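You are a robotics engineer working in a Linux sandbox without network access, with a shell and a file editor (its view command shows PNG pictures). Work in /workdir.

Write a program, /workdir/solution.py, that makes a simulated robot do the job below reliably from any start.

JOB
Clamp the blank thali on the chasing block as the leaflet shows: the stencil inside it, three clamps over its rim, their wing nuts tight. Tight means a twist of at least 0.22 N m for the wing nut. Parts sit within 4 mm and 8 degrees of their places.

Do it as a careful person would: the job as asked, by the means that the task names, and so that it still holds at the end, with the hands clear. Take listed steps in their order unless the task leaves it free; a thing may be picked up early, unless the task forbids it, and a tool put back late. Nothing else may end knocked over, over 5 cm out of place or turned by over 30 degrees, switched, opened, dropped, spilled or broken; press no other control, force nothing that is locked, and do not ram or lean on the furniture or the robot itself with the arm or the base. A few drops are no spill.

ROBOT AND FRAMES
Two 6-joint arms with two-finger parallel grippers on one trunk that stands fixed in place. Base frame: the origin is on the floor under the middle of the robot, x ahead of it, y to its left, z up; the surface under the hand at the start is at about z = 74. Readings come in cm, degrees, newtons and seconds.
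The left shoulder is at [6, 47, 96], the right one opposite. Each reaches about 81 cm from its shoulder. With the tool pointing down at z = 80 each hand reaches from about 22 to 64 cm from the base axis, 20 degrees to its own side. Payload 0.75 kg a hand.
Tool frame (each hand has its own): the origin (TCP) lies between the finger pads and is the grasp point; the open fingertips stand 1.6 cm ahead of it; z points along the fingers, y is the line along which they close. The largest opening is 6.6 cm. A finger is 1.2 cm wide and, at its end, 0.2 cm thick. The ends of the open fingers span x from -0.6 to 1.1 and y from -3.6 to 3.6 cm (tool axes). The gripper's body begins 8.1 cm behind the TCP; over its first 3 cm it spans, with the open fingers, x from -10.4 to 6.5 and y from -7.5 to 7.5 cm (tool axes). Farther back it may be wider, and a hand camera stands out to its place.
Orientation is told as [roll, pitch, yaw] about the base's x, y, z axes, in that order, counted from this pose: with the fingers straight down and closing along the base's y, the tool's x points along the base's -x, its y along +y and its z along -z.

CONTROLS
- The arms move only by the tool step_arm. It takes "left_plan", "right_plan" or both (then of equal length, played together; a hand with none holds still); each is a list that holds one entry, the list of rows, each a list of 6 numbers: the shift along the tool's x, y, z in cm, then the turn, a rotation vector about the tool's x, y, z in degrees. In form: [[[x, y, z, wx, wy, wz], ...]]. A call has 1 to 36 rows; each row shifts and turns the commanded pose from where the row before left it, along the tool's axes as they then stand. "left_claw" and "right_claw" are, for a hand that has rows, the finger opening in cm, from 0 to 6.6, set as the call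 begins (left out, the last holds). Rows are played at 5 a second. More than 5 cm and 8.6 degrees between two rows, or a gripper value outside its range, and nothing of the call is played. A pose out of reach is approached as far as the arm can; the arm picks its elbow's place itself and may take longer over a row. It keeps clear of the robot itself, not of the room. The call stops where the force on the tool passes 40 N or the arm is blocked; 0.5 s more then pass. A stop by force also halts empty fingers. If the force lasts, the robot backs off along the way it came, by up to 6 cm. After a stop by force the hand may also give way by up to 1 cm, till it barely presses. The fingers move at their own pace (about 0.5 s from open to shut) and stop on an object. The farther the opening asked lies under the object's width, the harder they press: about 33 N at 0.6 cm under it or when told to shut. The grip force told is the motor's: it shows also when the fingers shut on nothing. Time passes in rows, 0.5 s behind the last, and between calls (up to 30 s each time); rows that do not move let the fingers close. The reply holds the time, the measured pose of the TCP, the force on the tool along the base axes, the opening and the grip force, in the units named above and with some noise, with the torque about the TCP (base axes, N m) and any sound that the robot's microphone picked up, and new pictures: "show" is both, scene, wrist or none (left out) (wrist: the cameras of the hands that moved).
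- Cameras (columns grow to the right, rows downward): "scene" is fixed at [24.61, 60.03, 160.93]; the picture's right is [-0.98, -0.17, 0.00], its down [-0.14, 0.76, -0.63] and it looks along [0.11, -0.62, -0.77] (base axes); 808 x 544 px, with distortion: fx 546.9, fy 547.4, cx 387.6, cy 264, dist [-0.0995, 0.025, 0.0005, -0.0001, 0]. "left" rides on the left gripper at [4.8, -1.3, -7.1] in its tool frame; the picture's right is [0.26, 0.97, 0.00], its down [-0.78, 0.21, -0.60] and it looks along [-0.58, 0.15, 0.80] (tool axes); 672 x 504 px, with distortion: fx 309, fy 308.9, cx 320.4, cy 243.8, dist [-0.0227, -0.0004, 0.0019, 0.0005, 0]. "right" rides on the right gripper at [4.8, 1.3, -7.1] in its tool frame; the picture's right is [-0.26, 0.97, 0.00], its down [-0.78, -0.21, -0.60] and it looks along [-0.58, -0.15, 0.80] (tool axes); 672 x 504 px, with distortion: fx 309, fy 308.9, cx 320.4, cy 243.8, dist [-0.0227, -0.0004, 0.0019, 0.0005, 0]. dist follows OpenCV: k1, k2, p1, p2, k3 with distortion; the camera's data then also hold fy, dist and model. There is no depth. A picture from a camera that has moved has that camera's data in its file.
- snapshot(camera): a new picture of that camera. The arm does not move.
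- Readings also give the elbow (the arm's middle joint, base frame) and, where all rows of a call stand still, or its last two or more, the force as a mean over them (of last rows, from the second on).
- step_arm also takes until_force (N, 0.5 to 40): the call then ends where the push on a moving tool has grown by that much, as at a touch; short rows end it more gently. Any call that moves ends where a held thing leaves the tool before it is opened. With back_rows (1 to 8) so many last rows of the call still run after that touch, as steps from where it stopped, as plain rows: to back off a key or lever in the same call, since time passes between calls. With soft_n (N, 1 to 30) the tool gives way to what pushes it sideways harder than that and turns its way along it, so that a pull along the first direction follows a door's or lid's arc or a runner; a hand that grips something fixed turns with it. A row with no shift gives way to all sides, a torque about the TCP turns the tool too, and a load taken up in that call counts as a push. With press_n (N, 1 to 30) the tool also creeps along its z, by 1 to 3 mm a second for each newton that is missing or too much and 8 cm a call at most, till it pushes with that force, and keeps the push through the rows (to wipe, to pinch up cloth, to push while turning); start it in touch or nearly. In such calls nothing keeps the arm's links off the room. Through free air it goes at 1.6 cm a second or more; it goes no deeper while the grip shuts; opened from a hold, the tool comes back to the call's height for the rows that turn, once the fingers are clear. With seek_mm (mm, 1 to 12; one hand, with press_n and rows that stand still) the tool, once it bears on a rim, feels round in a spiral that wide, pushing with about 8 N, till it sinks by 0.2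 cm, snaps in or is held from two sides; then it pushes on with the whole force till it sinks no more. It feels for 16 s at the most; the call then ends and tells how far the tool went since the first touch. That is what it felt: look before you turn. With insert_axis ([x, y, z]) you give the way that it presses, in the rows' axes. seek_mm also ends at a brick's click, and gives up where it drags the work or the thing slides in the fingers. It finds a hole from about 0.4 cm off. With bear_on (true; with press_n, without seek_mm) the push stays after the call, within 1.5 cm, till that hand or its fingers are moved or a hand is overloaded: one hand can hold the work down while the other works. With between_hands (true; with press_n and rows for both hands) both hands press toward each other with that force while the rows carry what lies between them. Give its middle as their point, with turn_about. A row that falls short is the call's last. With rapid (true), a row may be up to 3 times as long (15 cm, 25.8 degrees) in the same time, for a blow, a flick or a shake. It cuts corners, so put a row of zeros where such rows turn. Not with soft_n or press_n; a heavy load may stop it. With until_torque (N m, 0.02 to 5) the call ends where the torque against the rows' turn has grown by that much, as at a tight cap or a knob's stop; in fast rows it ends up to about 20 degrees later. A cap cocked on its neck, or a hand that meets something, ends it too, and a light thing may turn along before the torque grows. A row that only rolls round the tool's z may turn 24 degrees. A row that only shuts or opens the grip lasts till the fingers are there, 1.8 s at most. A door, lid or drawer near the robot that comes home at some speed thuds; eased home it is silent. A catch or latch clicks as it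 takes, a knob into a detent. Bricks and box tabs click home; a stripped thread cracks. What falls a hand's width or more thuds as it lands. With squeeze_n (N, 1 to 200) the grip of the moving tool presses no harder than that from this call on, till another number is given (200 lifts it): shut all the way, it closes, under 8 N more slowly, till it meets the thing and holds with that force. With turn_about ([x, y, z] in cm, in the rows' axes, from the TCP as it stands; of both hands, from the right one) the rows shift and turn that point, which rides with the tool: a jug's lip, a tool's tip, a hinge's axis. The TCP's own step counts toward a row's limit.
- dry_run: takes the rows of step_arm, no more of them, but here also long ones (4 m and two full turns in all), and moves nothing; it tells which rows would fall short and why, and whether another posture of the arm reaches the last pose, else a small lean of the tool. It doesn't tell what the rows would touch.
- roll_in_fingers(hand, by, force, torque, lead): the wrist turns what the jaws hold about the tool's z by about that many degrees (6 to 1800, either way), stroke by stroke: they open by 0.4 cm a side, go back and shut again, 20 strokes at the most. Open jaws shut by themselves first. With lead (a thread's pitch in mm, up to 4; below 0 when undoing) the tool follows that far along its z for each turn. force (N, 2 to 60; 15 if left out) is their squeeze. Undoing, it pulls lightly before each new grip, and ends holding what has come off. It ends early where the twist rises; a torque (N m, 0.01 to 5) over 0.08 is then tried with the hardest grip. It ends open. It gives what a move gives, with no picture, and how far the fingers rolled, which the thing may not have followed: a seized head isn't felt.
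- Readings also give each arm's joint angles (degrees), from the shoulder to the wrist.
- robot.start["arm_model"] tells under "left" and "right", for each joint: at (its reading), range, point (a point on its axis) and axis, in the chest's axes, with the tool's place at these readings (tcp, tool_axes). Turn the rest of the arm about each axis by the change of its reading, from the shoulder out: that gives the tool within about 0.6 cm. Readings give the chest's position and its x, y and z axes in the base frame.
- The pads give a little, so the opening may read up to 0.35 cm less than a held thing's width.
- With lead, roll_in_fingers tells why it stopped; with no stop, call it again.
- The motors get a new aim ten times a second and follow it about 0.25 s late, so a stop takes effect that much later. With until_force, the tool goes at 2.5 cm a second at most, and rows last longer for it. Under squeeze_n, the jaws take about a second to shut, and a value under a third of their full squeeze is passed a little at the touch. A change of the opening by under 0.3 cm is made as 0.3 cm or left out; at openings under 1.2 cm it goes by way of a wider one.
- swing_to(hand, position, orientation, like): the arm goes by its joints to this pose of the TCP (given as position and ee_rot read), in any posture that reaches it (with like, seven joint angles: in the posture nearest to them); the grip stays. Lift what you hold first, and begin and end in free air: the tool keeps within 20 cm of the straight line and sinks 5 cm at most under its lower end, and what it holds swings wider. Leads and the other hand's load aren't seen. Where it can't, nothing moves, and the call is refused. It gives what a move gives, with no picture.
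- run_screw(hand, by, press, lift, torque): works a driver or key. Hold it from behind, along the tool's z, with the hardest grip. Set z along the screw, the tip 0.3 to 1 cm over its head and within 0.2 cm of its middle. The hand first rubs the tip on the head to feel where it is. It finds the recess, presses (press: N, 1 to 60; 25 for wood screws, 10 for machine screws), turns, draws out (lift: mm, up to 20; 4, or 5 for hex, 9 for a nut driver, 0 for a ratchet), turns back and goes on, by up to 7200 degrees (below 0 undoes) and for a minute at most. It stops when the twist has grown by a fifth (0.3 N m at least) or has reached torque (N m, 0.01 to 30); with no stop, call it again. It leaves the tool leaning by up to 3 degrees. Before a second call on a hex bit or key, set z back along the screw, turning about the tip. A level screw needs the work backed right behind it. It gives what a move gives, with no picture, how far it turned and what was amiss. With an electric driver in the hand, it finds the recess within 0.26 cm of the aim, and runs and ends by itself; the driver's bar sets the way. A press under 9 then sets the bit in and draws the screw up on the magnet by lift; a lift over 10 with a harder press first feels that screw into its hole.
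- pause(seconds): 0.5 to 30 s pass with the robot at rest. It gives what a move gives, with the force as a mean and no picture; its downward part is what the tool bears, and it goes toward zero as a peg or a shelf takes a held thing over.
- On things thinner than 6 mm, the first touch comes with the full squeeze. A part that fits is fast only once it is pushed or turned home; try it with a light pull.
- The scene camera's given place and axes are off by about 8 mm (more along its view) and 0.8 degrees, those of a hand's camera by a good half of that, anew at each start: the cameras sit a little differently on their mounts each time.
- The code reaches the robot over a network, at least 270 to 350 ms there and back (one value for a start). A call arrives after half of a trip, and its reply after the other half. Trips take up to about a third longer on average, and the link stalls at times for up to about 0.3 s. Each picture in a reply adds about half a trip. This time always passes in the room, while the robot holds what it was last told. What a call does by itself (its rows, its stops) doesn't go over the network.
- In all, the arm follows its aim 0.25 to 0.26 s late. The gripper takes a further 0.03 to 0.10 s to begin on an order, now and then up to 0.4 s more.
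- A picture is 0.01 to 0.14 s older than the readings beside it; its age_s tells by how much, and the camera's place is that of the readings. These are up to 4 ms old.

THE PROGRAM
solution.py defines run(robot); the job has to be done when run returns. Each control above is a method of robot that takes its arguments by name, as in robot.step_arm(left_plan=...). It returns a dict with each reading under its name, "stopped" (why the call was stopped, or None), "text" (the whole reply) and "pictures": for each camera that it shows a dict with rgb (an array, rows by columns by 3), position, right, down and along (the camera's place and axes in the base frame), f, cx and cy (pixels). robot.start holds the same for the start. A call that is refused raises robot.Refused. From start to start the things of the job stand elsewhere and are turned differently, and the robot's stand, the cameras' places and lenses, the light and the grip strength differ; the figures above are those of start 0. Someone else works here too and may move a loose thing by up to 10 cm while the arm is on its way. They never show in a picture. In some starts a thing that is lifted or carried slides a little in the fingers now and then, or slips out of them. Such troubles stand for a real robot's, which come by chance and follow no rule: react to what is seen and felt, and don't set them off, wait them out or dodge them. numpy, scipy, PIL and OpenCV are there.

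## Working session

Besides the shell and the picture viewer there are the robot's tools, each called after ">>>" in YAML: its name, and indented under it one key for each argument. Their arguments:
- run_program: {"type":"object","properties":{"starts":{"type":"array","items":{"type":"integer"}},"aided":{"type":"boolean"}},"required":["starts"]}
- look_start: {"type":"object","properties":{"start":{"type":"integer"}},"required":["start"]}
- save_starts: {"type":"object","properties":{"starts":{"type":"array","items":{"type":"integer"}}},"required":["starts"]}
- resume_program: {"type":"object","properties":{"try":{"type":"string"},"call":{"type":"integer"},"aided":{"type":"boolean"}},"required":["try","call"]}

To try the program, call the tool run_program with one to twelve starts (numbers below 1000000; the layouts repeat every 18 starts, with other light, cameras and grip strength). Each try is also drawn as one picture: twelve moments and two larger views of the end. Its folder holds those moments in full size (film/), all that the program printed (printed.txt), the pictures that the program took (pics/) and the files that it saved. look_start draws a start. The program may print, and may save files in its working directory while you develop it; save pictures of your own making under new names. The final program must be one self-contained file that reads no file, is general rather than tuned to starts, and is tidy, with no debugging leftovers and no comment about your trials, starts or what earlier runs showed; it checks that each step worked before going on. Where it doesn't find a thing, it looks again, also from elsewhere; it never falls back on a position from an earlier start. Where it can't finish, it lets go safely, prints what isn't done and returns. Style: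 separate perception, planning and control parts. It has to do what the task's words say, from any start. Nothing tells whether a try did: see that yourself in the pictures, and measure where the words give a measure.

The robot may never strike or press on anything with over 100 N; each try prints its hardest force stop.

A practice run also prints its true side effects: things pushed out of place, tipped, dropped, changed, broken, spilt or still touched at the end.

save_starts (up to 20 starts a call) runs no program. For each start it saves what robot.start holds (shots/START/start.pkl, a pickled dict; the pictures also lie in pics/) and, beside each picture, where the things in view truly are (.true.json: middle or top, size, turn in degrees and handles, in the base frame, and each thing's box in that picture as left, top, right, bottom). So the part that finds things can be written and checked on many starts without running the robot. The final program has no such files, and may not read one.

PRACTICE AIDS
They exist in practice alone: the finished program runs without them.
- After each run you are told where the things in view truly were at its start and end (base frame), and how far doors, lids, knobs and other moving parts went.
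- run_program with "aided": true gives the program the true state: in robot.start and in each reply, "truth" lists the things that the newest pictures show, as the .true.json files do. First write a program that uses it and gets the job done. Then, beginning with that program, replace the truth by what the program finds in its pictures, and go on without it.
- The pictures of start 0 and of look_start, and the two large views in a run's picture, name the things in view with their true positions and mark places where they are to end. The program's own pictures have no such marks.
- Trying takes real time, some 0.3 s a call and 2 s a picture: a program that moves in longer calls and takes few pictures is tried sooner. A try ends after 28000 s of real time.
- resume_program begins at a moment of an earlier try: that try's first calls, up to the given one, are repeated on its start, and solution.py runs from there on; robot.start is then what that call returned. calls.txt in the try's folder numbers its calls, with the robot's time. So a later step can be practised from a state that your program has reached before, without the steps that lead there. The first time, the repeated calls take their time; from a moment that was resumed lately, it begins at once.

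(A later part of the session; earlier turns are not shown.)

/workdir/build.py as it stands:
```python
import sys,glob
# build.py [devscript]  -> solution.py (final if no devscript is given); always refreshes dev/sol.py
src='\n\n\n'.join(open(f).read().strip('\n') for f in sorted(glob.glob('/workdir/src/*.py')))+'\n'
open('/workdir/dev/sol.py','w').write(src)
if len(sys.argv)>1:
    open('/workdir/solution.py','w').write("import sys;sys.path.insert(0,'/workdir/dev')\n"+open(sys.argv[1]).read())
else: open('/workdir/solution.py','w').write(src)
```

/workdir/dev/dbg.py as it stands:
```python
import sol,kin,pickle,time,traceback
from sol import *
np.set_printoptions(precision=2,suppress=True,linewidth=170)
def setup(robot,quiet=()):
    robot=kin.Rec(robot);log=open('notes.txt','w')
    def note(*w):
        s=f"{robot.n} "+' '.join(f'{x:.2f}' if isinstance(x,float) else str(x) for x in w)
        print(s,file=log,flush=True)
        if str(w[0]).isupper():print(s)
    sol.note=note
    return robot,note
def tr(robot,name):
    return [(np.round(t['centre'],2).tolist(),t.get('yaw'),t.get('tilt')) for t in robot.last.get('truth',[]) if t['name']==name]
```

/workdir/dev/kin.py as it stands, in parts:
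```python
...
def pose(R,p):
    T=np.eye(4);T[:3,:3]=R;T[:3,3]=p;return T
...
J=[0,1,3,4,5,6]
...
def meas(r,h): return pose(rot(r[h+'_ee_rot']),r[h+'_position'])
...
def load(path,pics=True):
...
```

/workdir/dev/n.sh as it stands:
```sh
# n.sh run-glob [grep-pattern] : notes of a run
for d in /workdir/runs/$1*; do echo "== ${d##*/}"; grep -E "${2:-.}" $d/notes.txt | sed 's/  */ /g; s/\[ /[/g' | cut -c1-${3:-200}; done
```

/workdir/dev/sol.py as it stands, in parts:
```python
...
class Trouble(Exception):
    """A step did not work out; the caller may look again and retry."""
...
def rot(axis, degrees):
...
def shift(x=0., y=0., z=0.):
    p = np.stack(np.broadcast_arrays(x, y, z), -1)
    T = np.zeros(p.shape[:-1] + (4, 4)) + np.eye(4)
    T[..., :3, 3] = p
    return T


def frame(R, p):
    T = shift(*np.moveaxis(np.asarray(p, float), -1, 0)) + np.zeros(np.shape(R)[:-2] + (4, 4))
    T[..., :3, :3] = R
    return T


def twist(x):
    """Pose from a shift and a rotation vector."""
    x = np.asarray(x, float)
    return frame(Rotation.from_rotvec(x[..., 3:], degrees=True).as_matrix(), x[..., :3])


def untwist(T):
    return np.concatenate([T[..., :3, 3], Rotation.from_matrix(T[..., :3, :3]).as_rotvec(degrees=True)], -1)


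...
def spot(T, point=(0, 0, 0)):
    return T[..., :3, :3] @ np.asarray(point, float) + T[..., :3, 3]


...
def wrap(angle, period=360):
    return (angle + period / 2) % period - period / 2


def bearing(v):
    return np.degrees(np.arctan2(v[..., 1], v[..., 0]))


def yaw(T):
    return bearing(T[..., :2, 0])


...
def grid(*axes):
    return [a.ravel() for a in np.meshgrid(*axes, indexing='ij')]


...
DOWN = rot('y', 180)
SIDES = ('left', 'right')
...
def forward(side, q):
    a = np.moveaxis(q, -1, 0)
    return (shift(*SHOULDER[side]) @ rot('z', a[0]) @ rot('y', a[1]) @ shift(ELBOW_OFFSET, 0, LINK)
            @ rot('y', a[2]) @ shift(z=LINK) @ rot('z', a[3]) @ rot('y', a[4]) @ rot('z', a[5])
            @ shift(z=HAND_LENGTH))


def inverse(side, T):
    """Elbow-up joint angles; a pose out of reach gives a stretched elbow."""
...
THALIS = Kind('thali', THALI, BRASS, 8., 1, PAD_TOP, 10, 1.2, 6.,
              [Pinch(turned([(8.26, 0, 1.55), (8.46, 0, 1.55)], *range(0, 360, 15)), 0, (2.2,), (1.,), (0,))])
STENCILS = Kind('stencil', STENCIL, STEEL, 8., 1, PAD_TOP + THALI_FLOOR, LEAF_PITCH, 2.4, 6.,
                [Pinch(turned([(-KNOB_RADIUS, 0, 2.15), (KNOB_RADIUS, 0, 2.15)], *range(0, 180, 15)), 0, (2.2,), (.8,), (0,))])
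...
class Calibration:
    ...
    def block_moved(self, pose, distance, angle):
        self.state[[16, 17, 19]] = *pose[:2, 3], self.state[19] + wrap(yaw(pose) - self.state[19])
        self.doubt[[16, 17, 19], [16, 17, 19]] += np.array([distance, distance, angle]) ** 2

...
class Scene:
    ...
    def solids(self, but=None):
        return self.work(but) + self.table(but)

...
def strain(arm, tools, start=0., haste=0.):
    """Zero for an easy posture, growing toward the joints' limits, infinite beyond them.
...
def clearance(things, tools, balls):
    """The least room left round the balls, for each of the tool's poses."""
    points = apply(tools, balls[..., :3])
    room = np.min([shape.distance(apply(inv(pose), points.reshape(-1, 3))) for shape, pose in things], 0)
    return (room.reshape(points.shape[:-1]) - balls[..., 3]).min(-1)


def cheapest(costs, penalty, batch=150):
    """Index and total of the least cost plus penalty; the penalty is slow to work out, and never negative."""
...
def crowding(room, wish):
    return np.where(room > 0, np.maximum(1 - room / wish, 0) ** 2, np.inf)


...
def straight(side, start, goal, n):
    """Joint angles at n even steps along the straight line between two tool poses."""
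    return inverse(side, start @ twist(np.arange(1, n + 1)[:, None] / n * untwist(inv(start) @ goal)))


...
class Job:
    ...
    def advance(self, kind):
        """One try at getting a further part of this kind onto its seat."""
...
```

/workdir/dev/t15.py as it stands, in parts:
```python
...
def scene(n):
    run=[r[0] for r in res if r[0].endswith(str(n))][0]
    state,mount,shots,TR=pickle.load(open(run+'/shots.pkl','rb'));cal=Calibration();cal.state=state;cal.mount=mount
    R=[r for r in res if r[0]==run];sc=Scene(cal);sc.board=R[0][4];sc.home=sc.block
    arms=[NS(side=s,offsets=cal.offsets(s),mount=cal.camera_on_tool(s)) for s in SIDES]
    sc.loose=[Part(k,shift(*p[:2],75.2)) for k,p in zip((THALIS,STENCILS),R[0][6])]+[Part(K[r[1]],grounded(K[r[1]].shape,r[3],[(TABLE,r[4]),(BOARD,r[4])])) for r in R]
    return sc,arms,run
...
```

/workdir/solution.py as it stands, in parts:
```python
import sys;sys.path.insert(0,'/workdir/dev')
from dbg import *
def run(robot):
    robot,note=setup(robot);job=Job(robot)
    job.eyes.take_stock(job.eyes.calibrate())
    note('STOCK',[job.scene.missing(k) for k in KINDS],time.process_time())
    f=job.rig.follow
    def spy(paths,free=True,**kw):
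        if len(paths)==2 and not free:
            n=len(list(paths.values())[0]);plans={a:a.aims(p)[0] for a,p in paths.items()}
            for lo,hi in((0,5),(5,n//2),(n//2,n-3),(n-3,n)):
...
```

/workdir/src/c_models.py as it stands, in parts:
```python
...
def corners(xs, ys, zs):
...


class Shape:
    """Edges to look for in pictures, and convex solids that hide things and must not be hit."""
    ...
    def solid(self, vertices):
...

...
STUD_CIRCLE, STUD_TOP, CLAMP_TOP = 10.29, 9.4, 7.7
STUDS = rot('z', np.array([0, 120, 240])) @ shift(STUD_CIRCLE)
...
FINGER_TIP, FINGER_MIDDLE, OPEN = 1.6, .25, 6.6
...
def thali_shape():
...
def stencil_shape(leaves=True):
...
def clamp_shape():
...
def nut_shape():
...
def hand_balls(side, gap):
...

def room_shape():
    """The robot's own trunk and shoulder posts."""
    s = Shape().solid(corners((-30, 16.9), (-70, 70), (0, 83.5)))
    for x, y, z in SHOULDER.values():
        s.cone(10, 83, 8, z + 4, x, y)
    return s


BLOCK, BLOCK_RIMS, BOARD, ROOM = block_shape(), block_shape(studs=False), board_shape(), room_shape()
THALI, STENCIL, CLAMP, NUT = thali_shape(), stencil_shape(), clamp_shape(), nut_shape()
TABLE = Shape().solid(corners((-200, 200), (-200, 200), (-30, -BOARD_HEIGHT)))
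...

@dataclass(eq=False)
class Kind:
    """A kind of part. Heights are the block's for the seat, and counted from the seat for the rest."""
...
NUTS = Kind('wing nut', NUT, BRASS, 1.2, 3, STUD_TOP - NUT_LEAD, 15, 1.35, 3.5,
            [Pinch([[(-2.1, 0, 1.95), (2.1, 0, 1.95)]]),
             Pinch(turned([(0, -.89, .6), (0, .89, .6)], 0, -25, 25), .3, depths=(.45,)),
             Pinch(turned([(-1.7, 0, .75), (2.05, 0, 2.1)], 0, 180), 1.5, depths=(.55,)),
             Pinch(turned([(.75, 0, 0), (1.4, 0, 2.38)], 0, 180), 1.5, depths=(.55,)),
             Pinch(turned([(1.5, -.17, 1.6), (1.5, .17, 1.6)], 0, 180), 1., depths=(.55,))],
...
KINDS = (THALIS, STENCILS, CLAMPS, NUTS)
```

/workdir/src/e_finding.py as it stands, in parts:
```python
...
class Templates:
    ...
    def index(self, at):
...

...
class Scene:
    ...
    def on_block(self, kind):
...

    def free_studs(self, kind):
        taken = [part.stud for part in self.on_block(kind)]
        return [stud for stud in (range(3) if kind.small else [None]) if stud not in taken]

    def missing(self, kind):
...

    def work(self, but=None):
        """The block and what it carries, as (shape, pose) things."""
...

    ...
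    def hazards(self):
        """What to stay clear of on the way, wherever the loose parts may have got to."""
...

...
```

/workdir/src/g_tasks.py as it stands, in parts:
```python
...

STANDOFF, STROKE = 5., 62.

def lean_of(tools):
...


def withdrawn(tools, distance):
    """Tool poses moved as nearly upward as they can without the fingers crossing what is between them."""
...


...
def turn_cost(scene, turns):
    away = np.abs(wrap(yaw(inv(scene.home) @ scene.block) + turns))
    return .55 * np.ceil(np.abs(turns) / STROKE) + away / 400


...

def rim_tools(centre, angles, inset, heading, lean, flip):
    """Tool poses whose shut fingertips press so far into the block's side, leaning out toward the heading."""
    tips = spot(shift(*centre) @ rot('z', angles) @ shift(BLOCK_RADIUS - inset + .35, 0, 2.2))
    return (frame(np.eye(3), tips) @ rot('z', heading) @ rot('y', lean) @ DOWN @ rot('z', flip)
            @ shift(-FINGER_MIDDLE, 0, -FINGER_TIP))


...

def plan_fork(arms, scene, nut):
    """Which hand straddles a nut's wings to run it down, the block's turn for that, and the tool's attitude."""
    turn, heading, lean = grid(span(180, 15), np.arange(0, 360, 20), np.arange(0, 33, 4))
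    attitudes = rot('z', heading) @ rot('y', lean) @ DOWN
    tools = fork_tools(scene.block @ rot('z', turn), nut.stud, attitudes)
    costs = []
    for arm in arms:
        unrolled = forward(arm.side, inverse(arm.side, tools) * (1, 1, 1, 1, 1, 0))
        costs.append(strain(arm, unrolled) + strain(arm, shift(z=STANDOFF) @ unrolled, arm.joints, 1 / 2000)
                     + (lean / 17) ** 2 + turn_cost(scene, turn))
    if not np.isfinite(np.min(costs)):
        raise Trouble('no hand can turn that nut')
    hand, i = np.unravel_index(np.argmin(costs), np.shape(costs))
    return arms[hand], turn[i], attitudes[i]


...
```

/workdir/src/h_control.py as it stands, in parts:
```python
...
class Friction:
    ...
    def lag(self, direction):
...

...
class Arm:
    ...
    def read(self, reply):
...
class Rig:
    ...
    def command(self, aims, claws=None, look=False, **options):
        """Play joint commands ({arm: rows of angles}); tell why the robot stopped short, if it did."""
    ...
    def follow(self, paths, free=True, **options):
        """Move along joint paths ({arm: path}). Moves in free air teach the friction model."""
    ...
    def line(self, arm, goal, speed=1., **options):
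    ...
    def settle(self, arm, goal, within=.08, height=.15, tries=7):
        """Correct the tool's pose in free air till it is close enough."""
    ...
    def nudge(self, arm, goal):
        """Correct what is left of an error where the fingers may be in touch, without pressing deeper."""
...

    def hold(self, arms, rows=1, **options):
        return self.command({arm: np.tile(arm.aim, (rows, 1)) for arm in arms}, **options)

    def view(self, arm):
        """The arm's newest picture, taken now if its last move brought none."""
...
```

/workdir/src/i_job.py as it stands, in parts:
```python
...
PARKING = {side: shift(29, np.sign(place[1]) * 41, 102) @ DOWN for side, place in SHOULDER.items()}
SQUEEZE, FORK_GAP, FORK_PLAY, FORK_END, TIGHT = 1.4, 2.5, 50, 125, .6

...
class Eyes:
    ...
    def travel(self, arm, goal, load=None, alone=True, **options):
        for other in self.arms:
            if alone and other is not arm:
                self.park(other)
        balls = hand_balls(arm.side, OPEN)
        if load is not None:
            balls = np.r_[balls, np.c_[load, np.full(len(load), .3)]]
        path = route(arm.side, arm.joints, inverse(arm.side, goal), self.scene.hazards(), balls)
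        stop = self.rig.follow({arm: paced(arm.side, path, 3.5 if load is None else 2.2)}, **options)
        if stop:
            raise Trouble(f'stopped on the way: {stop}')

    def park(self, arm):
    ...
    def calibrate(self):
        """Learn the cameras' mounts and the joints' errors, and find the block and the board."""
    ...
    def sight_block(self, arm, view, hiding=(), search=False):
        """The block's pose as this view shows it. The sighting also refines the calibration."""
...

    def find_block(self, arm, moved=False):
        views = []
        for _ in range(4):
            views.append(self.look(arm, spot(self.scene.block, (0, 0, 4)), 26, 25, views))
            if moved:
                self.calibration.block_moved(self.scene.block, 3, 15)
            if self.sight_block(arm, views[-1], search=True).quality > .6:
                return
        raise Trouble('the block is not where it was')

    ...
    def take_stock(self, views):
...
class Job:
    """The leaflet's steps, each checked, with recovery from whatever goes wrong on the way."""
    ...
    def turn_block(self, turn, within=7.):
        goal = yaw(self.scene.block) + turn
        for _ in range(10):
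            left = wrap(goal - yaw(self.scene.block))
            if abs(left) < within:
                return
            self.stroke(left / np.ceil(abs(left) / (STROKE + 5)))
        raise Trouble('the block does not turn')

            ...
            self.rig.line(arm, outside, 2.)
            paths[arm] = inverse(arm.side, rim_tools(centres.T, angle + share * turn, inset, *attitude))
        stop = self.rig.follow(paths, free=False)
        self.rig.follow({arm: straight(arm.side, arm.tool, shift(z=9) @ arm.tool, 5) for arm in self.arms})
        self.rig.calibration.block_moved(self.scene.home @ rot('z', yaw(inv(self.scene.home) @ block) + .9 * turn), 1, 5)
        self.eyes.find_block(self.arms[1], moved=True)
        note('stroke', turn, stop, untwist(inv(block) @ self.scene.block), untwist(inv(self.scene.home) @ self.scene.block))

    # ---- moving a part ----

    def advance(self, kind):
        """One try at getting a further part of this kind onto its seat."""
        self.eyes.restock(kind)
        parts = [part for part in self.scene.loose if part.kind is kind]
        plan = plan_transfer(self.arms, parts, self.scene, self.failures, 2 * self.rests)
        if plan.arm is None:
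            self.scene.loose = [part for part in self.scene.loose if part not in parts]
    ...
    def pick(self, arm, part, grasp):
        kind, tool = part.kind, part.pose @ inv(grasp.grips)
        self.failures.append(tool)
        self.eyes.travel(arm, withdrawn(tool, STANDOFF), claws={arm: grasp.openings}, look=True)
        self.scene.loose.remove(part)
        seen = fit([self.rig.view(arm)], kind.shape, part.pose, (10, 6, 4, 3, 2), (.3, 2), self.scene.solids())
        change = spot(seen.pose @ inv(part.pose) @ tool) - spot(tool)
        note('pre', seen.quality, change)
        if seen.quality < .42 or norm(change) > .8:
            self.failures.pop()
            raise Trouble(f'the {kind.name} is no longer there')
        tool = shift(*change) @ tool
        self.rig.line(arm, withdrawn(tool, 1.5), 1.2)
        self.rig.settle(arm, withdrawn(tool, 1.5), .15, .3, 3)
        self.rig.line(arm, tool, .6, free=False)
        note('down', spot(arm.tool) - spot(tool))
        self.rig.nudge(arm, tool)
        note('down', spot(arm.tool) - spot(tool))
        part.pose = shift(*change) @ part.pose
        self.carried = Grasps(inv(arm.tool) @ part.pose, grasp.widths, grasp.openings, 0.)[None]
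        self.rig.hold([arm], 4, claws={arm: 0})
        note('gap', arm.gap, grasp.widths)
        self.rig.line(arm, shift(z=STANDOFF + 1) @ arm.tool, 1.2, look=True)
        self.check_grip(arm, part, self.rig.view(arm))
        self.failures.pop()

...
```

View /workdir/runs/017_start0/film.png

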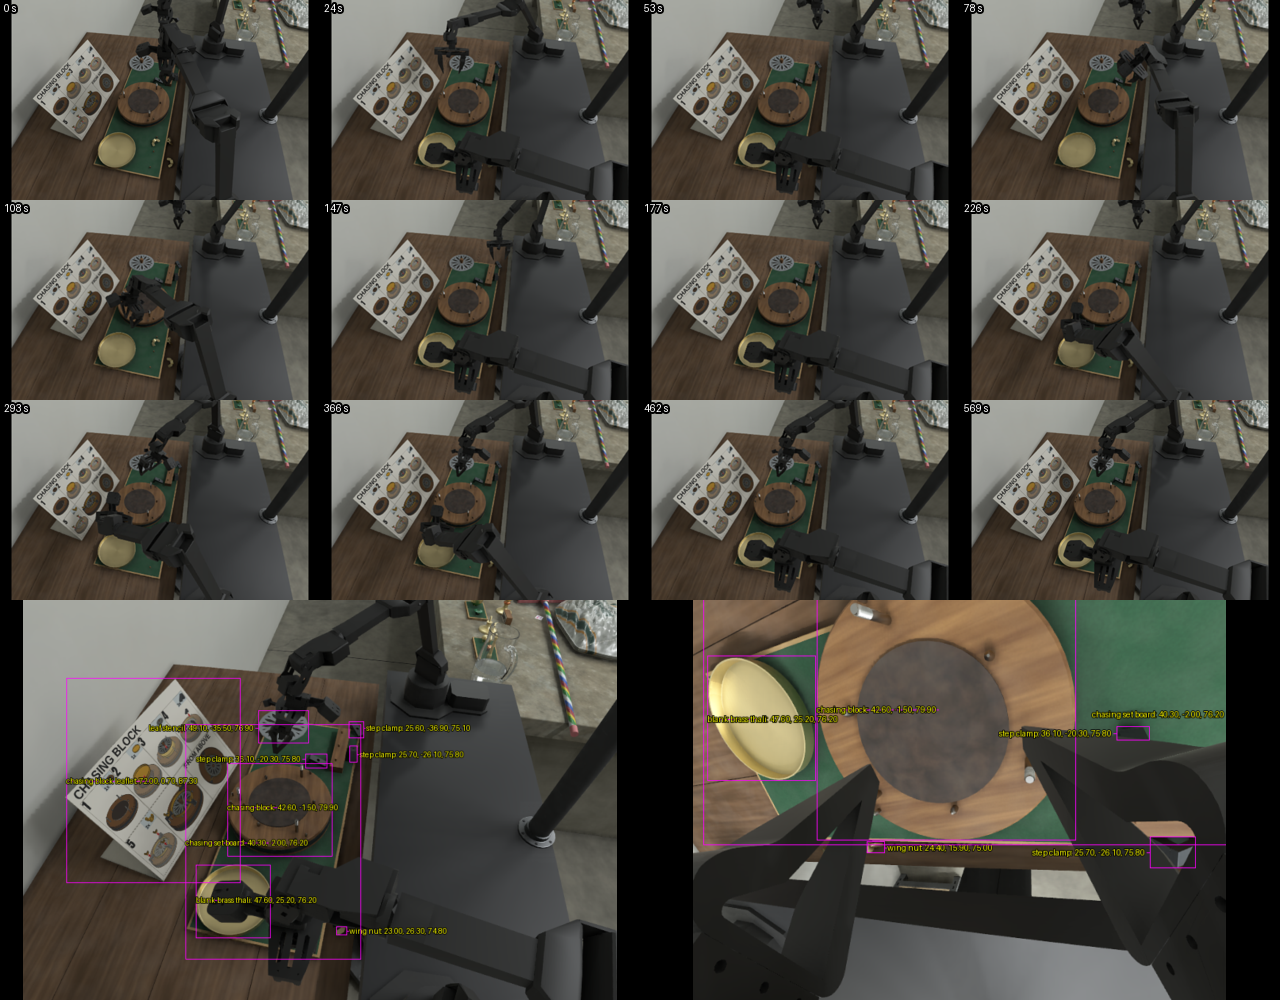

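```bash
cd /workdir/dev && cat > t16.py <<'EOF'
from data import *
import sys
def jac(side,q):
    T=forward(side,q);J=[]
    for e in np.eye(6):
        D=forward(side,q+e*.01);J.append(np.r_[(spot(D)-spot(T))/100,np.radians(untwist(frame(D[:3,:3]@T[:3,:3].T,[0,0,0]))[3:])]/np.radians(.01))
    return np.array(J)
for run in sys.argv[1:]:
    L=kin.load(glob.glob(f'/workdir/runs/{run}*')[0],False);cmd={s:kin.meas(L[0][2],s) for s in SIDES};X={s:[] for s in SIDES}
    for name,kw,r,tag in L[1:]:
        if name!='step_arm':continue
        for s in SIDES:
            for row in kw.get(s+'_plan',[[]])[0]:cmd[s]=cmd[s]@twist(row)
            m=kin.meas(r,s)
            if r['stopped'] or 'out of reach' in r['text']:cmd[s]=m;continue
            if s+'_plan' not in kw:continue
            q=inverse(s,m);X[s].append(np.r_[inverse(s,cmd[s])-q,jac(s,q)@np.r_[r[s+'_ft_force'],r[s+'_torque']]])
    for s in SIDES:
        A=np.array(X[s]);print(run,s,len(A))
        for j in range(6):
            k,b=np.polyfit(A[:,j],A[:,6+j],1);print('  ',j,f'K {k:.3f} b {b:.2f} res {np.std(A[:,6+j]-k*A[:,j]-b):.2f} lag range {A[:,j].min():.1f} {A[:,j].max():.1f}')
EOF
python3 t16.py 017 013_start14
```

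```text
017 left 103
   0 K -2.791 b -0.16 res 1.14 lag range -2.1 0.4
   1 K -1.138 b 0.20 res 0.98 lag range -2.7 1.1
   2 K -3.793 b 0.68 res 1.61 lag range -1.0 0.9
   3 K -0.309 b 0.24 res 0.40 lag range -2.2 1.4
   4 K -2.516 b -0.26 res 1.51 lag range -0.8 0.6
   5 K 0.028 b 0.02 res 0.04 lag range -1.0 1.5
017 right 105
   0 K -1.720 b -0.05 res 0.75 lag range -0.3 1.8
   1 K -0.686 b 0.82 res 1.17 lag range -2.2 1.2
   2 K -5.384 b -0.60 res 1.59 lag range -1.7 1.0
   3 K -0.720 b -0.44 res 0.74 lag range -1.1 1.1
   4 K -0.212 b 0.30 res 1.48 lag range -0.8 1.1
   5 K 0.007 b 0.01 res 0.06 lag range -1.2 0.8
013_start14 left 9
   0 K -0.575 b -0.13 res 0.30 lag range -0.5 0.4
   1 K -0.264 b 0.34 res 0.73 lag range -0.9 1.2
   2 K -4.072 b -0.63 res 1.94 lag range -1.2 0.3
   3 K -0.330 b 0.21 res 0.15 lag range 0.4 1.3
   4 K 0.317 b 0.14 res 1.31 lag range -0.7 0.9
   5 K 0.017 b -0.01 res 0.04 lag range -0.9 -0.1
013_start14 right 9
   0 K -0.165 b 0.11 res 0.26 lag range -0.4 0.3
   1 K -0.042 b 0.01 res 1.03 lag range -1.0 0.8
   2 K -5.828 b -0.21 res 1.46 lag range -0.7 0.6
   3 K 0.115 b 0.01 res 0.14 lag range -0.8 0.1
   4 K 2.192 b -0.16 res 1.42 lag range -0.3 0.5
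   5 K -0.027 b -0.01 res 0.03 lag range -0.4 0.6
```

```bash
cd /workdir/dev && cat >> t16.py <<'EOF'
    if run=='017':
        for s in SIDES:
            for a in X[s][27:45]:print(s[0],a[:6],a[6:])
EOF
python3 t16.py 017 | tail -36; cat ../runs/01[0-3]_*/printed.txt | sed 's/  */ /g' | grep -i -E "torque|twist" | cut -c1-250 | head -8
```

```text
l [-0.32 -2.51  0.12 -1.35  0.18  0.62] [ 1.98  3.99  1.92  0.6  -1.41  0.07]
l [ 0.08 -1.45  0.57 -0.65  0.12  0.78] [ 0.16  1.84 -1.51 -0.34 -1.19  0.02]
l [ 0.02 -1.7  -0.18 -0.18  0.2   0.08] [-0.36  2.29  2.01  0.48 -0.28 -0.01]
l [-0.31 -1.01  0.35  0.64  0.33 -0.59] [-0.32 -0.24 -2.62 -0.33 -1.8  -0.  ]
l [-0.33  0.24 -0.41 -0.44 -0.55  0.82] [-1.44  0.09  2.89  0.64  2.13  0.02]
l [ 0.06  0.05  0.18 -0.23 -0.61  0.4 ] [-0.78 -0.74  1.35  0.32  1.34  0.03]
l [-1.38 -0.02  0.05 -0.61  0.19  0.58] [ 3.11 -0.78  1.56  0.83  0.39  0.07]
l [-1.96 -2.35  0.67 -1.57 -0.01  0.85] [ 6.57  2.21 -0.44  0.51 -2.74  0.09]
l [-0.49 -2.54 -0.06 -1.49 -0.17  0.49] [ 2.4   4.16  2.17  0.78 -1.47  0.1 ]
l [ 0.34 -1.65  0.71 -0.19  0.33  0.45] [ 0.88  1.61 -1.78 -0.42 -1.51  0.01]
l [ 0.2  -1.52 -0.4   0.18  0.31  0.25] [-0.42  2.86  2.15  0.51 -0.38 -0.06]
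l [ 0.01 -0.64  0.22  0.5   0.33 -0.37] [-0.18 -0.33 -3.14 -0.15 -2.07  0.03]
l [-0.24  0.29 -0.11 -0.43 -0.49  0.8 ] [-0.72 -0.12  2.77  0.65  2.    0.01]
l [-0.16  0.51  0.01 -0.31 -0.44  0.56] [-0.45 -0.52  1.24  0.34  1.14  0.03]
l [-1.48  0.22 -0.1  -0.48  0.17  0.45] [ 2.7   0.02  3.    1.06  0.81 -0.01]
l [-1.89 -2.13  0.37 -1.45  0.14  0.84] [ 6.33  2.56 -0.24  0.55 -2.75  0.08]
l [-0.54 -2.42 -0.08 -1.57 -0.07  0.67] [ 2.22  4.11  1.76  0.63 -1.5   0.06]
l [ 0.3  -1.56  0.84 -0.66  0.54  1.23] [ 0.47  1.79 -1.47 -0.35 -1.34  0.01]
r [ 0.17  1.07 -0.64  0.13 -0.13  0.04] [ 0.31 -0.33  1.54 -0.26  1.16 -0.04]
r [-0.01  0.97  0.42  1.1  -0.3  -1.16] [-0.09 -1.99 -1.99  0.34 -0.02 -0.01]
r [ 1.81  0.91 -1.26  1.02  0.98 -0.04] [-4.44  1.24  5.1  -1.8   1.58  0.09]
r [-0.1   0.97 -1.08 -0.    0.74 -0.27] [ 1.15  0.51  3.38 -0.51  1.84 -0.04]
r [-0.12 -1.37 -0.87  0.11  0.39 -0.3 ] [ 0.23  3.24  2.3  -0.42  0.16  0.02]
r [ 0.03 -1.79 -0.57  0.59  0.32 -0.68] [-0.58  3.21  2.34  0.06  0.22 -0.01]
r [-0.13 -0.96  0.21  0.35  0.06 -0.38] [-1.    0.35 -3.26  0.52 -1.63 -0.06]
r [-0.11  0.72 -0.57 -0.58  0.06  0.17] [ 1.24 -0.37  2.56 -0.51  1.59 -0.04]
r [ 1.09  0.12 -1.52  0.87  0.32 -0.26] [-2.62  2.61  9.31 -2.31  1.75  0.1 ]
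r [ 0.91  0.71 -1.15  0.07  0.8   0.08] [-2.08  1.23  5.38 -1.49  0.85  0.06]
r [ 1.21  0.51 -0.64 -0.05  0.88  0.34] [-1.66  0.76  3.88 -1.15  0.89  0.04]
r [-0.05 -1.44  0.22 -0.18  0.38 -0.48] [-0.97  1.42 -2.45  0.47 -2.14  0.04]
r [-0.03 -1.49 -0.79 -0.54  0.38  0.16] [ 0.57  2.87  2.01 -0.51 -0.06 -0.05]
r [-0.05 -1.54 -0.71  0.6   0.1  -1.19] [ 0.28  2.86  1.86  0.33  0.03 -0.02]
r [-0.16 -1.08  0.2  -0.09  0.15 -0.06] [-0.58  0.45 -3.12  0.58 -1.56 -0.03]
r [-0.12  1.19 -0.78 -0.11  0.07 -0.81] [ 0.66 -0.15  2.41 -0.52  1.3  -0.02]
r [ 1.25  0.28 -1.61  0.79  0.11 -0.04] [-2.34  2.9   9.56 -2.36  1.78  0.1 ]
r [ 0.9   0.86 -1.23  0.2   1.08  0.04] [-1.91  0.91  5.05 -1.37  0.81  0.06]
```

```bash
cd /workdir && python3 - <<'EOF'
p='src/c_models.py';s=open(p).read()
s=s.replace('''def room_shape''','''def hand_shape():
    """A hull round the whole hand, for the other one to keep away from."""
    boxes = (((-3.3, 3.3), (-8.6, 8.6), (-6.2, -10.8)), ((-11.8, -3), (-3.6, 3.6), (-9, -13.7)),
             ((3, 7.7), (-3.6, 3.6), (-5.6, -10.2)), ((-4, 4), (-4, 4), (-10, -25)), ((-.5, 1), (-2, 2), (0, FINGER_TIP)))
    return Shape().solid(np.concatenate([corners(*box) for box in boxes]))


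def room_shape''')
s=s.replace("THALI, STENCIL, CLAMP, NUT = thali_shape(), stencil_shape(), clamp_shape(), nut_shape()","THALI, STENCIL, CLAMP, NUT, HAND = thali_shape(), stencil_shape(), clamp_shape(), nut_shape(), hand_shape()")
open(p,'w').write(s)

p='src/g_tasks.py';s=open(p).read()
i=s.index("def rim_tools");j=s.index("def plan_fork")
s=s[:i]+'''def square_to(tools, wings):
    """The tools rolled the least way that lets the fingers straddle wings of this direction."""
    return tools @ rot('z', wrap(bearing(np.einsum('...ji,j->...i', tools[..., :3, :3], wings)), 180))


def handle_holds(scene, stud):
    """Ways to hold the block by a stud's top, or by the body of its nut: tool poses in the block's frame."""
    nut = scene.nut_on(stud)
    heading, lean, flip = grid(np.arange(0, 360, 15), np.arange(0, 41 if nut else 51, 8), (0, 180))
    tools = STUDS[stud] @ rot('z', heading) @ rot('y', lean) @ DOWN
    if nut:
        tools = square_to(tools, nut.pose[:3, 0])
    tools = shift(z=nut.pose[2, 3] + .9 if nut else STUD_TOP - .6) @ tools @ rot('z', flip)
    costs = (lean / 45) ** 2 + (1.5 + 6 * tools[:, 2, 1] ** 2 if nut else 0)
    return tools @ shift(-FINGER_MIDDLE, 0, .5 - FINGER_TIP), costs


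def plan_stroke(arms, scene, turn):
    """How far both hands can carry the block round in one go, and how they hold it (in its frame)."""
    steps = np.linspace(0, turn, int(abs(turn) / 5) + 2)[:25]
    blocks = (scene.block @ rot('z', steps))[:, None]
    options = {}
    for stud in range(3):
        holds, costs = handle_holds(scene, stud)
        for arm in arms:
            along = strain(arm, blocks @ holds) + strain(arm, withdrawn(blocks @ holds, STANDOFF)) + costs
            along = np.maximum.accumulate(along)
            some = np.isfinite(along[1])
            if some.any():
                balls = hand_balls(arm.side, HANDLE_GAP)
                along[:, some] += crowding(clearance(scene.work(scene.nut_on(stud))[1:], scene.block @ holds[some], balls) + .3, .5)
                options[arm, stud] = holds, along
    ways = [(options[left][1][n].min() + options[right][1][n].min() - .05 * abs(steps[n]) - (steps[n] == turn), n, left, right)
            for n in range(1, len(steps)) for left in options for right in options
            if left[0] is arms[0] and right[0] is arms[1] and left[1] != right[1]]
    for cost, n, left, right in sorted(ways, key=lambda way: way[0]):
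        (holds, costs), (others, other_costs) = options[left], options[right]
        pairs = [(*cheapest(other_costs[n] + costs[n, i], lambda some: crowding(clearance(
            [(HAND, holds[i])], others[some], hand_balls(arms[1].side, OPEN)) - 1, 3)), i) for i in np.argsort(costs[n])[:8]]
        j, total, i = min(pairs, key=lambda pair: pair[1])
        if np.isfinite(total):
            return steps[n], [(left[1], holds[i]), (right[1], others[j])]
    raise Trouble('the hands cannot turn the block')


'''+s[j:]
s=s.replace("STANDOFF, STROKE = 5., 62.","STANDOFF, STROKE, HANDLE_GAP = 5., 62., 3.2")
s=s.replace("return .55 * np.ceil(np.abs(turns) / STROKE) + away / 400","return (.55 + .5 * len(scene.on_block(NUTS)) ** 2) * np.ceil(np.abs(turns) / STROKE) + away / 400")
open(p,'w').write(s)

p='src/e_finding.py';s=open(p).read()
s=s.replace('''    def free_studs(''','''    def nut_on(self, stud):
        return next((nut for nut in self.on_block(NUTS) if nut.stud == stud), None)

    def free_studs(''')
open(p,'w').write(s)

p='src/i_job.py';s=open(p).read()
s=s.replace('''        for other in self.arms:
            if alone and other is not arm:
                self.park(other)
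''','''        other = self.arms[arm is self.arms[0]]
        if alone:
            self.park(other)
''').replace("inverse(arm.side, goal), self.scene.hazards(), balls)","inverse(arm.side, goal), self.scene.hazards() + [(HAND, other.tool)], balls)")
i=s.index("            self.stroke(left /");j=s.index("    # ---- moving a part")
s=s[:i]+'''            self.stroke(left)
        raise Trouble('the block does not turn')

    def stroke(self, turn):
        """Hold two studs and carry the block round, and back toward its own place."""
        start = self.scene.block
        turn, holds = plan_stroke(self.arms, self.scene, turn)
        note('STROKE', turn, [(k, lean_of(h).round()) for k, h in holds])
        for arm, (stud, hold) in zip(self.arms, holds):
            self.eyes.travel(arm, withdrawn(start @ hold, STANDOFF), alone=arm is self.arms[0], claws={arm: HANDLE_GAP}, look=True)
            self.eyes.sight_block(arm, self.rig.view(arm))
            self.descend(arm, self.scene.block @ hold, 2.)
            note('handle', spot(arm.tool) - spot(self.scene.block @ hold))
        on_nut = any(self.scene.nut_on(stud) for stud, _ in holds)
        self.rig.hold(self.arms, 6, claws=dict.fromkeys(self.arms, 0), squeeze_n=12 if on_nut else 200)
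        note('gaps', [arm.gap for arm in self.arms])
        start = self.scene.block
        holds = [inv(start) @ arm.tool for arm in self.arms]
        goal, block, aimed = shift(*self.scene.home[:2, 3], start[2, 3]) @ rot('z', yaw(start) + turn), start, start
        for _ in range(3 if min(arm.gap for arm in self.arms) > .4 else 0):
            way = untwist(inv(block) @ goal)
            if abs(way[5]) < 3:
                break
            way *= 1 if block is start else min(1, 12 / abs(way[5]))
            blocks = aimed @ twist(np.linspace(0, 1, int(abs(way[5]) / 3) + 3)[1:, None] * way)
            stop = self.rig.follow({arm: inverse(arm.side, blocks @ hold) for arm, hold in zip(self.arms, holds)}, free=False)
            aimed, block = blocks[-1], held_block(start, holds, [arm.tool for arm in self.arms])
            note('turned', stop, untwist(inv(goal) @ block), *[self.rig.robot.last[a.side + '_ft_force'] for a in self.arms])
            if stop:
                break
        self.rig.relax(self.arms)
        self.rig.hold(self.arms, 3, claws=dict.fromkeys(self.arms, HANDLE_GAP), squeeze_n=200)
        self.rig.follow({arm: straight(arm.side, arm.tool, withdrawn(arm.tool, STANDOFF), 5) for arm in self.arms})
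        self.rig.calibration.block_moved(block, 1, 5)
        self.eyes.find_block(self.arms[1])
        note('stroke', turn, untwist(inv(start) @ self.scene.block), untwist(inv(self.scene.home) @ self.scene.block))

    def descend(self, arm, tool, free):
        """Come down on a pose from above, correcting the way while still so far off."""
        self.rig.line(arm, withdrawn(tool, free), 1.2)
        self.rig.settle(arm, withdrawn(tool, free), .15, .3, 3)
        self.rig.line(arm, tool, .6, free=False)
        self.rig.nudge(arm, tool)

'''+s[j:]
s=s.replace("""        self.rig.line(arm, withdrawn(tool, 1.5), 1.2)
        self.rig.settle(arm, withdrawn(tool, 1.5), .15, .3, 3)
        self.rig.line(arm, tool, .6, free=False)
        note('down', spot(arm.tool) - spot(tool))
        self.rig.nudge(arm, tool)
""","        self.descend(arm, tool, 1.5)\n")
s=s.replace("SQUEEZE, FORK_GAP, FORK_PLAY, FORK_END, TIGHT = 1.4, 2.5,","FORK_GAP, FORK_PLAY, FORK_END, TIGHT = 2.5,")
s=s.replace("def find_block(self, arm, moved=False):","def find_block(self, arm):").replace("""            if moved:
                self.calibration.block_moved(self.scene.block, 3, 15)
""","")
open(p,'w').write(s)

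p='src/e_finding.py';s=open(p).read()
s=s.replace('''@dataclass(eq=False)
class Part''','''def held_block(start, holds, tools):
    """Where the block has got to, told by the two hands that hold it."""
    tip = (FINGER_MIDDLE, 0, FINGER_TIP - .5)
    was, now = spot(start @ np.array(holds), tip), spot(np.array(tools), tip)
    turn = bearing(now[1] - now[0]) - bearing(was[1] - was[0])
    return shift(*now.mean(0)[:2]) @ rot('z', turn) @ shift(*-was.mean(0)[:2]) @ start


@dataclass(eq=False)
class Part''')
open(p,'w').write(s)
p='src/h_control.py';s=open(p).read()
s=s.replace('''    def hold(self''','''    def relax(self, arms):
        """Take the strain out of arms that have been pushing, so that they stay put when they let go."""
        aims = {arm: np.linspace(arm.aim, arm.readings - arm.friction.lag(0), 4)[1:] for arm in arms}
        return self.command(aims)

    def hold(self''')
open(p,'w').write(s)
EOF
cat > dev/x2.py <<'EOF'
from dbg import *
def run(robot):
    robot,note=setup(robot);job=Job(robot)
    job.eyes.take_stock(job.eyes.calibrate())
    note('STOCK',[job.scene.missing(k) for k in KINDS],time.process_time())
    try:
        job.turn_block(120);note('T',tr(robot,'chasing block'))
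        job.turn_block(-120);note('T',tr(robot,'chasing block'),time.process_time())
    except Trouble as e:note('TROUBLE',e)
EOF
python3 build.py dev/x2.py
```

```text
(no output)
```

>>> run_program:
  starts: [0,12]
  aided: true

```text
start 0: the program crashed; ended at 218 s after 52 calls; force stops 0; side effects: none; picture: runs/018_start0/film.png
truly, at the start (base frame, cm): chasing block middle [40.7, -2.1, 79.9], turned -92.0 degrees; blank brass thali middle [47.6, 25.2, 76.2], turned -2.0 degrees; leaf stencil middle [49.0, -35.6, 76.9], turned 60.0 degrees; step clamp middle [36.0, -20.3, 75.8], turned 1.0 degrees; step clamp middle [25.7, -26.1, 75.8], turned 95.0 degrees; step clamp middle [25.6, -36.9, 75.1], turned -55.0 degrees; wing nut middle [24.5, 15.9, 75.0], turned -69.0 degrees; wing nut middle [23.0, 26.3, 74.8], turned -70.0 degrees; wing nut middle [31.1, 18.2, 76.0], turned -132.0 degrees; chasing set board middle [40.2, -2.0, 76.2], turned -92.0 degrees
truly, at the end (base frame, cm): chasing block middle [40.7, -2.1, 79.9], turned -92.0 degrees; blank brass thali middle [47.6, 25.2, 76.2], turned -2.0 degrees; leaf stencil middle [49.0, -35.6, 76.9], turned 60.0 degrees; step clamp middle [36.0, -20.3, 75.8], turned 1.0 degrees; step clamp middle [25.7, -26.1, 75.8], turned 95.0 degrees; step clamp middle [25.6, -36.9, 75.1], turned -55.0 degrees; wing nut middle [24.5, 15.9, 75.0], turned -69.0 degrees; wing nut middle [23.0, 26.3, 74.8], turned -70.0 degrees; wing nut middle [31.1, 18.2, 76.0], turned -132.0 degrees; chasing set board middle [40.2, -2.0, 76.2], turned -92.0 degrees; chasing block leaflet middle [72.0, 0.7, 87.3], turned -100.0 degrees
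52 STOCK [0, 0, 0, 0] 19.57
Traceback (most recent call last):
  File "solution.py", line 8, in run
    job.turn_block(120);note('T',tr(robot,'chasing block'))
    ~~~~~~~~~~~~~~^^^^^
  File "/workdir/dev/sol.py", line 1612, in turn_block
    self.stroke(left)
    ~~~~~~~~~~~^^^^^^
  File "/workdir/dev/sol.py", line 1618, in stroke
    turn, holds = plan_stroke(self.arms, self.scene, turn)
                  ~~~~~~~~~~~^^^^^^^^^^^^^^^^^^^^^^^^^^^^^
  File "/workdir/dev/sol.py", line 1266, in plan_stroke
    along[:, some] += crowding(clearance(scene.work(scene.nut_on(stud))[1:], scene.block @ holds[some], balls) + .3, .5)
                               ~~~~~~~~~^^^^^^^^^^^^^^^^^^^^^^^^^^^^^^^^^^^^^^^^^^^^^^^^^^^^^^^^^^^^^^^^^^^^^^
  File "/workdir/dev/sol.py", line 1007, in clearance
    room = np.min([shape.distance(apply(inv(pose), points.reshape(-1, 3))) for shape, pose in things], 0)
ValueError: zero-size array to reduction operation minimum which has no identity

start 12: the program crashed; ended at 219 s after 52 calls; force stops 0; side effects: none; picture: runs/018_start12/film.png
truly, at the start (base frame, cm): chasing block middle [57.1, -0.4, 79.9], turned -90.0 degrees; blank brass thali middle [62.6, 28.8, 76.2], turned 80.0 degrees; leaf stencil middle [63.2, -34.4, 76.9], turned 166.0 degrees; step clamp middle [39.1, 0.8, 74.6], turned -67.0 degrees; step clamp middle [39.6, -27.5, 75.2], turned -18.0 degrees; step clamp middle [42.3, -37.0, 74.6], turned 146.0 degrees; wing nut middle [43.6, 31.6, 76.0], turned 134.0 degrees; wing nut middle [44.6, 24.2, 76.0], turned 27.0 degrees; wing nut middle [40.7, 16.7, 75.0], turned 61.0 degrees; chasing set board middle [56.6, -0.4, 76.2], turned -90.0 degrees
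truly, at the end (base frame, cm): chasing block middle [57.1, -0.4, 79.9], turned -90.0 degrees; blank brass thali middle [62.6, 28.8, 76.2], turned 80.0 degrees; leaf stencil middle [63.2, -34.4, 76.9], turned 166.0 degrees; step clamp middle [39.1, 0.8, 74.6], turned -67.0 degrees; step clamp middle [39.6, -27.5, 75.2], turned -18.0 degrees; step clamp middle [42.3, -37.0, 74.6], turned 146.0 degrees; wing nut middle [43.6, 31.6, 76.0], turned 134.0 degrees; wing nut middle [44.6, 24.2, 76.0], turned 27.0 degrees; wing nut middle [40.7, 16.7, 75.0], turned 61.0 degrees; chasing set board middle [56.6, -0.4, 76.2], turned -90.0 degrees; chasing block leaflet middle [87.9, 1.5, 87.3], turned -93.0 degrees
52 STOCK [0, 0, 0, 0] 19.36
Traceback (most recent call last):
  File "solution.py", line 8, in run
    job.turn_block(120);note('T',tr(robot,'chasing block'))
    ~~~~~~~~~~~~~~^^^^^
  File "/workdir/dev/sol.py", line 1612, in turn_block
    self.stroke(left)
    ~~~~~~~~~~~^^^^^^
  File "/workdir/dev/sol.py", line 1618, in stroke
    turn, holds = plan_stroke(self.arms, self.scene, turn)
                  ~~~~~~~~~~~^^^^^^^^^^^^^^^^^^^^^^^^^^^^^
  File "/workdir/dev/sol.py", line 1266, in plan_stroke
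    along[:, some] += crowding(clearance(scene.work(scene.nut_on(stud))[1:], scene.block @ holds[some], balls) + .3, .5)
                               ~~~~~~~~~^^^^^^^^^^^^^^^^^^^^^^^^^^^^^^^^^^^^^^^^^^^^^^^^^^^^^^^^^^^^^^^^^^^^^^
  File "/workdir/dev/sol.py", line 1007, in clearance
    room = np.min([shape.distance(apply(inv(pose), points.reshape(-1, 3))) for shape, pose in things], 0)
ValueError: zero-size array to reduction operation minimum which has no identity
```

```bash
cd /workdir && dev/n.sh 018 'turned|stroke|gaps|handle' 240
```

```text
== 018_start0
== 018_start12
```

```bash
cd /workdir && python3 - <<'EOF'
p='src/g_tasks.py';s=open(p).read()
s=s.replace("""                balls = hand_balls(arm.side, HANDLE_GAP)
                along[:, some] += crowding(clearance(scene.work(scene.nut_on(stud))[1:], scene.block @ holds[some], balls) + .3, .5)
""","""                room = clearance(scene.solids(scene.nut_on(stud))[1:], scene.block @ holds[some], hand_balls(arm.side, HANDLE_GAP))
                along[:, some] += crowding(room + .3, .5)
""")
open(p,'w').write(s)
EOF
cat >> dev/dbg.py <<'EOF'
def guarded(f):
    def run(robot):
        robot,note=setup(robot)
        try:f(robot,note)
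        except Exception as e:note('CRASH',repr(e)[:300],[(x.name,x.lineno) for x in traceback.extract_tb(e.__traceback__)][1:])
    return run
EOF
cat > dev/x2.py <<'EOF'
from dbg import *
@guarded
def run(robot,note):
    job=Job(robot)
    job.eyes.take_stock(job.eyes.calibrate())
    job.turn_block(120);note('T',tr(robot,'chasing block'))
    job.turn_block(-120);note('T',tr(robot,'chasing block'),time.process_time())
    for k in (THALIS,STENCILS):job.advance(k)
EOF
python3 build.py dev/x2.py
```

```text
(no output)
```

>>> run_program:
  starts: [0,12]
  aided: true

```text
start 0: the program ran to its end; ended at 323 s after 91 calls; force stops 0; side effects: none; picture: runs/019_start0/film.png
truly, at the start (base frame, cm): chasing block middle [40.7, -2.1, 79.9], turned -92.0 degrees; blank brass thali middle [47.6, 25.2, 76.2], turned -2.0 degrees; leaf stencil middle [49.0, -35.6, 76.9], turned 60.0 degrees; step clamp middle [36.0, -20.3, 75.8], turned 1.0 degrees; step clamp middle [25.7, -26.1, 75.8], turned 95.0 degrees; step clamp middle [25.6, -36.9, 75.1], turned -55.0 degrees; wing nut middle [24.5, 15.9, 75.0], turned -69.0 degrees; wing nut middle [23.0, 26.3, 74.8], turned -70.0 degrees; wing nut middle [31.1, 18.2, 76.0], turned -132.0 degrees; chasing set board middle [40.2, -2.0, 76.2], turned -92.0 degrees
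truly, at the end (base frame, cm): chasing block middle [40.9, -2.2, 79.9], turned -92.0 degrees; blank brass thali middle [42.3, 22.7, 76.2], turned -1.0 degrees; leaf stencil middle [49.0, -35.6, 76.9], turned 60.0 degrees; step clamp middle [36.1, -20.3, 75.8], turned 1.0 degrees; step clamp middle [25.7, -26.1, 75.8], turned 95.0 degrees; step clamp middle [25.6, -36.9, 75.1], turned -55.0 degrees; wing nut middle [24.4, 15.9, 75.0], turned -69.0 degrees; wing nut middle [23.0, 26.3, 74.8], turned -70.0 degrees; wing nut middle [31.1, 18.2, 76.0], turned -132.0 degrees; chasing set board middle [40.3, -2.0, 76.2], turned -92.0 degrees; chasing block leaflet middle [72.0, 0.7, 87.3], turned -100.0 degrees
52 STROKE 115.20 [(1, np.float64(24.0)), (2, np.float64(24.0))]
69 T [([40.4, -2.2, 79.9], 24.0, 0)]
69 STROKE -115.20 [(1, np.float64(24.0)), (2, np.float64(16.0))]
89 T [([40.9, -2.2, 79.9], -92.0, 0)] 19.75
89 PLAN thali left 0.14 seated True turn 0 at [47.56 25.47 76.2 ] 0.40 width 0.20 leans 0.66 0.47
91 CRASH Trouble('the thali is no longer there') [('run', 9), ('advance', 1669), ('pick', 1685)]

start 12: the program ran to its end; ended at 439 s after 138 calls; force stops 0; side effects: cb tray is still touched; picture: runs/019_start12/film.png
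truly, at the start (base frame, cm): chasing block middle [57.1, -0.4, 79.9], turned -90.0 degrees; blank brass thali middle [62.6, 28.8, 76.2], turned 80.0 degrees; leaf stencil middle [63.2, -34.4, 76.9], turned 166.0 degrees; step clamp middle [39.1, 0.8, 74.6], turned -67.0 degrees; step clamp middle [39.6, -27.5, 75.2], turned -18.0 degrees; step clamp middle [42.3, -37.0, 74.6], turned 146.0 degrees; wing nut middle [43.6, 31.6, 76.0], turned 134.0 degrees; wing nut middle [44.6, 24.2, 76.0], turned 27.0 degrees; wing nut middle [40.7, 16.7, 75.0], turned 61.0 degrees; chasing set board middle [56.6, -0.4, 76.2], turned -90.0 degrees
truly, at the end (base frame, cm): chasing block middle [57.4, -0.3, 79.9], turned -90.0 degrees; blank brass thali middle [57.5, -0.3, 81.6], turned 32.0 degrees; leaf stencil middle [63.2, -34.4, 76.9], turned 166.0 degrees; step clamp middle [39.6, -27.5, 75.2], turned -18.0 degrees; step clamp middle [42.3, -37.0, 74.6], turned 146.0 degrees; wing nut middle [43.6, 31.6, 76.0], turned 134.0 degrees; wing nut middle [44.6, 24.2, 76.0], turned 26.0 degrees; wing nut middle [40.7, 16.7, 75.0], turned 61.0 degrees; chasing set board middle [56.6, -0.4, 76.2], turned -90.0 degrees; chasing block leaflet middle [87.9, 1.5, 87.3], turned -93.0 degrees
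53 STROKE 62.40 [(1, np.float64(24.0)), (2, np.float64(32.0))]
69 STROKE 57.01 [(0, np.float64(32.0)), (1, np.float64(24.0))]
86 T [([57.4, -0.4, 79.9], 31.0, 0)]
86 STROKE -72.00 [(0, np.float64(40.0)), (1, np.float64(24.0))]
107 STROKE -47.72 [(1, np.float64(16.0)), (2, np.float64(32.0))]
126 T [([57.4, -0.3, 79.9], -90.0, 0)] 21.41
126 PLAN thali left 0.65 seated True turn 0 at [62.45 28.71 76.09] 0.08 width 0.20 leans 29.98 30.03
138 CRASH KeyError('left_ee_rot') [('run', 9), ('advance', 1671), ('mount', 1737), ('aim', 1713), ('view', 1462), ('read', 1335)]
```

```bash
cd /workdir && dev/n.sh 019 'turned|stroke|gap|handle|pre|down|grip|aim|lower' 240
```

```text
== 019_start0
55 handle [-0.08 0.03 0.08]
60 handle [0.03 -0.04 -0.1 ]
61 gaps [0.71, 0.71]
63 turned None [-0.89 -1.39 0. 0. 0. -8.24] [-9.1, 30.2, 4.1] [-15.1, -23.4, 3.2]
64 turned None [0.06 0.31 0. 0. 0. 2.4 ] [-9.5, 28.6, 3.0] [-11.9, -18.6, -0.4]
69 stroke 115.20 [-0.33 -0.11 -0. 0. 0. 116.1 ] [-0.34 -0.11 0.02 0. 0. 116.13]
74 handle [0.01 0.09 -0.05]
80 handle [0.09 0. 0.1 ]
81 gaps [0.71, 0.71]
83 turned None [-0.44 0.22 0. 0. 0. 7.97] [-18.1, 7.7, 1.6] [-0.8, -12.8, 0.2]
84 turned None [0.27 -0.15 0. 0. 0. -1.11] [-19.6, 12.2, 1.8] [-2.5, -15.2, -0.2]
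89 stroke -115.20 [-0.24 -0.46 -0. -0. -0. -115.95] [0.26 -0.19 -0.01 0. 0. 0.22]
91 pre 0.00 [0. 0. 0.]
== 019_start12
57 handle [-0.06 -0.05 -0.19]
61 handle [0.03 0.01 0.03]
62 gaps [0.72, 0.72]
63 turned None [0.86 -1.53 0. 0. 0. -10.64] [-8.5, 25.9, 2.9] [-28.4, -20.9, 4.9]
64 turned None [-0.3 -0.27 0. 0. 0. 0.7 ] [-12.3, 30.6, 3.9] [-23.9, -18.7, 4.3]
69 stroke 62.40 [0.02 -0.53 -0.01 0. 0. 62.94] [0.05 -0.51 -0.01 0. 0. 62.99]
74 handle [-0.05 -0.09 -0.23]
78 handle [-0.06 -0.08 -0.09]
79 gaps [0.72, 0.72]
80 turned None [0.31 0.1 0. 0. 0. -7.36] [-3.7, 13.4, -0.5] [-24.7, -9.1, 3.0]
81 turned None [-0.07 -0.26 0. 0. 0. 0.78] [-5.5, 16.7, 0.1] [-27.4, -10.0, 3.1]
86 stroke 57.01 [0.64 0.04 -0.01 0. 0. 57.73] [0.28 0.07 -0.02 0. 0. 120.64]
93 handle [-0.02 0.15 -0.27]
99 handle [-0.03 0. -0.13]
100 gaps [0.72, 0.72]
101 turned None [1.18 -1.34 0. 0. 0. 10.37] [-26.2, 20.2, 5.8] [-10.6, -25.6, 2.2]
102 turned None [0.25 0.07 0. 0. 0. -0.52] [-22.8, 18.5, 4.9] [-12.3, -30.4, 2.7]
107 stroke -72.00 [0.27 0.09 -0.01 0. 0. -72.14] [0.11 0.26 -0.03 0. 0. 48.36]
113 handle [-0.07 0.15 -0.1 ]
118 handle [0.05 0.03 0.08]
119 gaps [0.72, 0.72]
120 turned None [-0.45 -0.35 0. 0. 0. 7.92] [-24.7, 11.9, 2.2] [-1.9, -11.0, -0.3]
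121 turned None [0.31 0.04 0. 0. 0. -1.49] [-26.4, 13.2, 2.4] [-5.5, -13.4, 0.1]
126 stroke -47.72 [0. -0.35 -0.01 0. 0. -48.61] [0.4 0.1 -0.03 0. 0. -0.32]
128 pre 0.83 [0.05 -0.09 0.09]
132 down [0.04 -0.01 -0.03]
133 gap 0.21 0.20
134 grip 0.55 0.19 [0.02 0.14 0.02 -0.63 2.39 -0. ]
135 grip 0.83 0.21 [-0.04 -0.02 0.03 -0.24 0.65 -0. ]
135 aim [-0.1 0.62 5.51 -0.13 1.11 0. ]
138 CRASH KeyError('left_ee_rot') [('run', 9), ('advance', 1671), ('mount', 1737), ('aim', 1713), ('view', 1462), ('read', 1335)]
```

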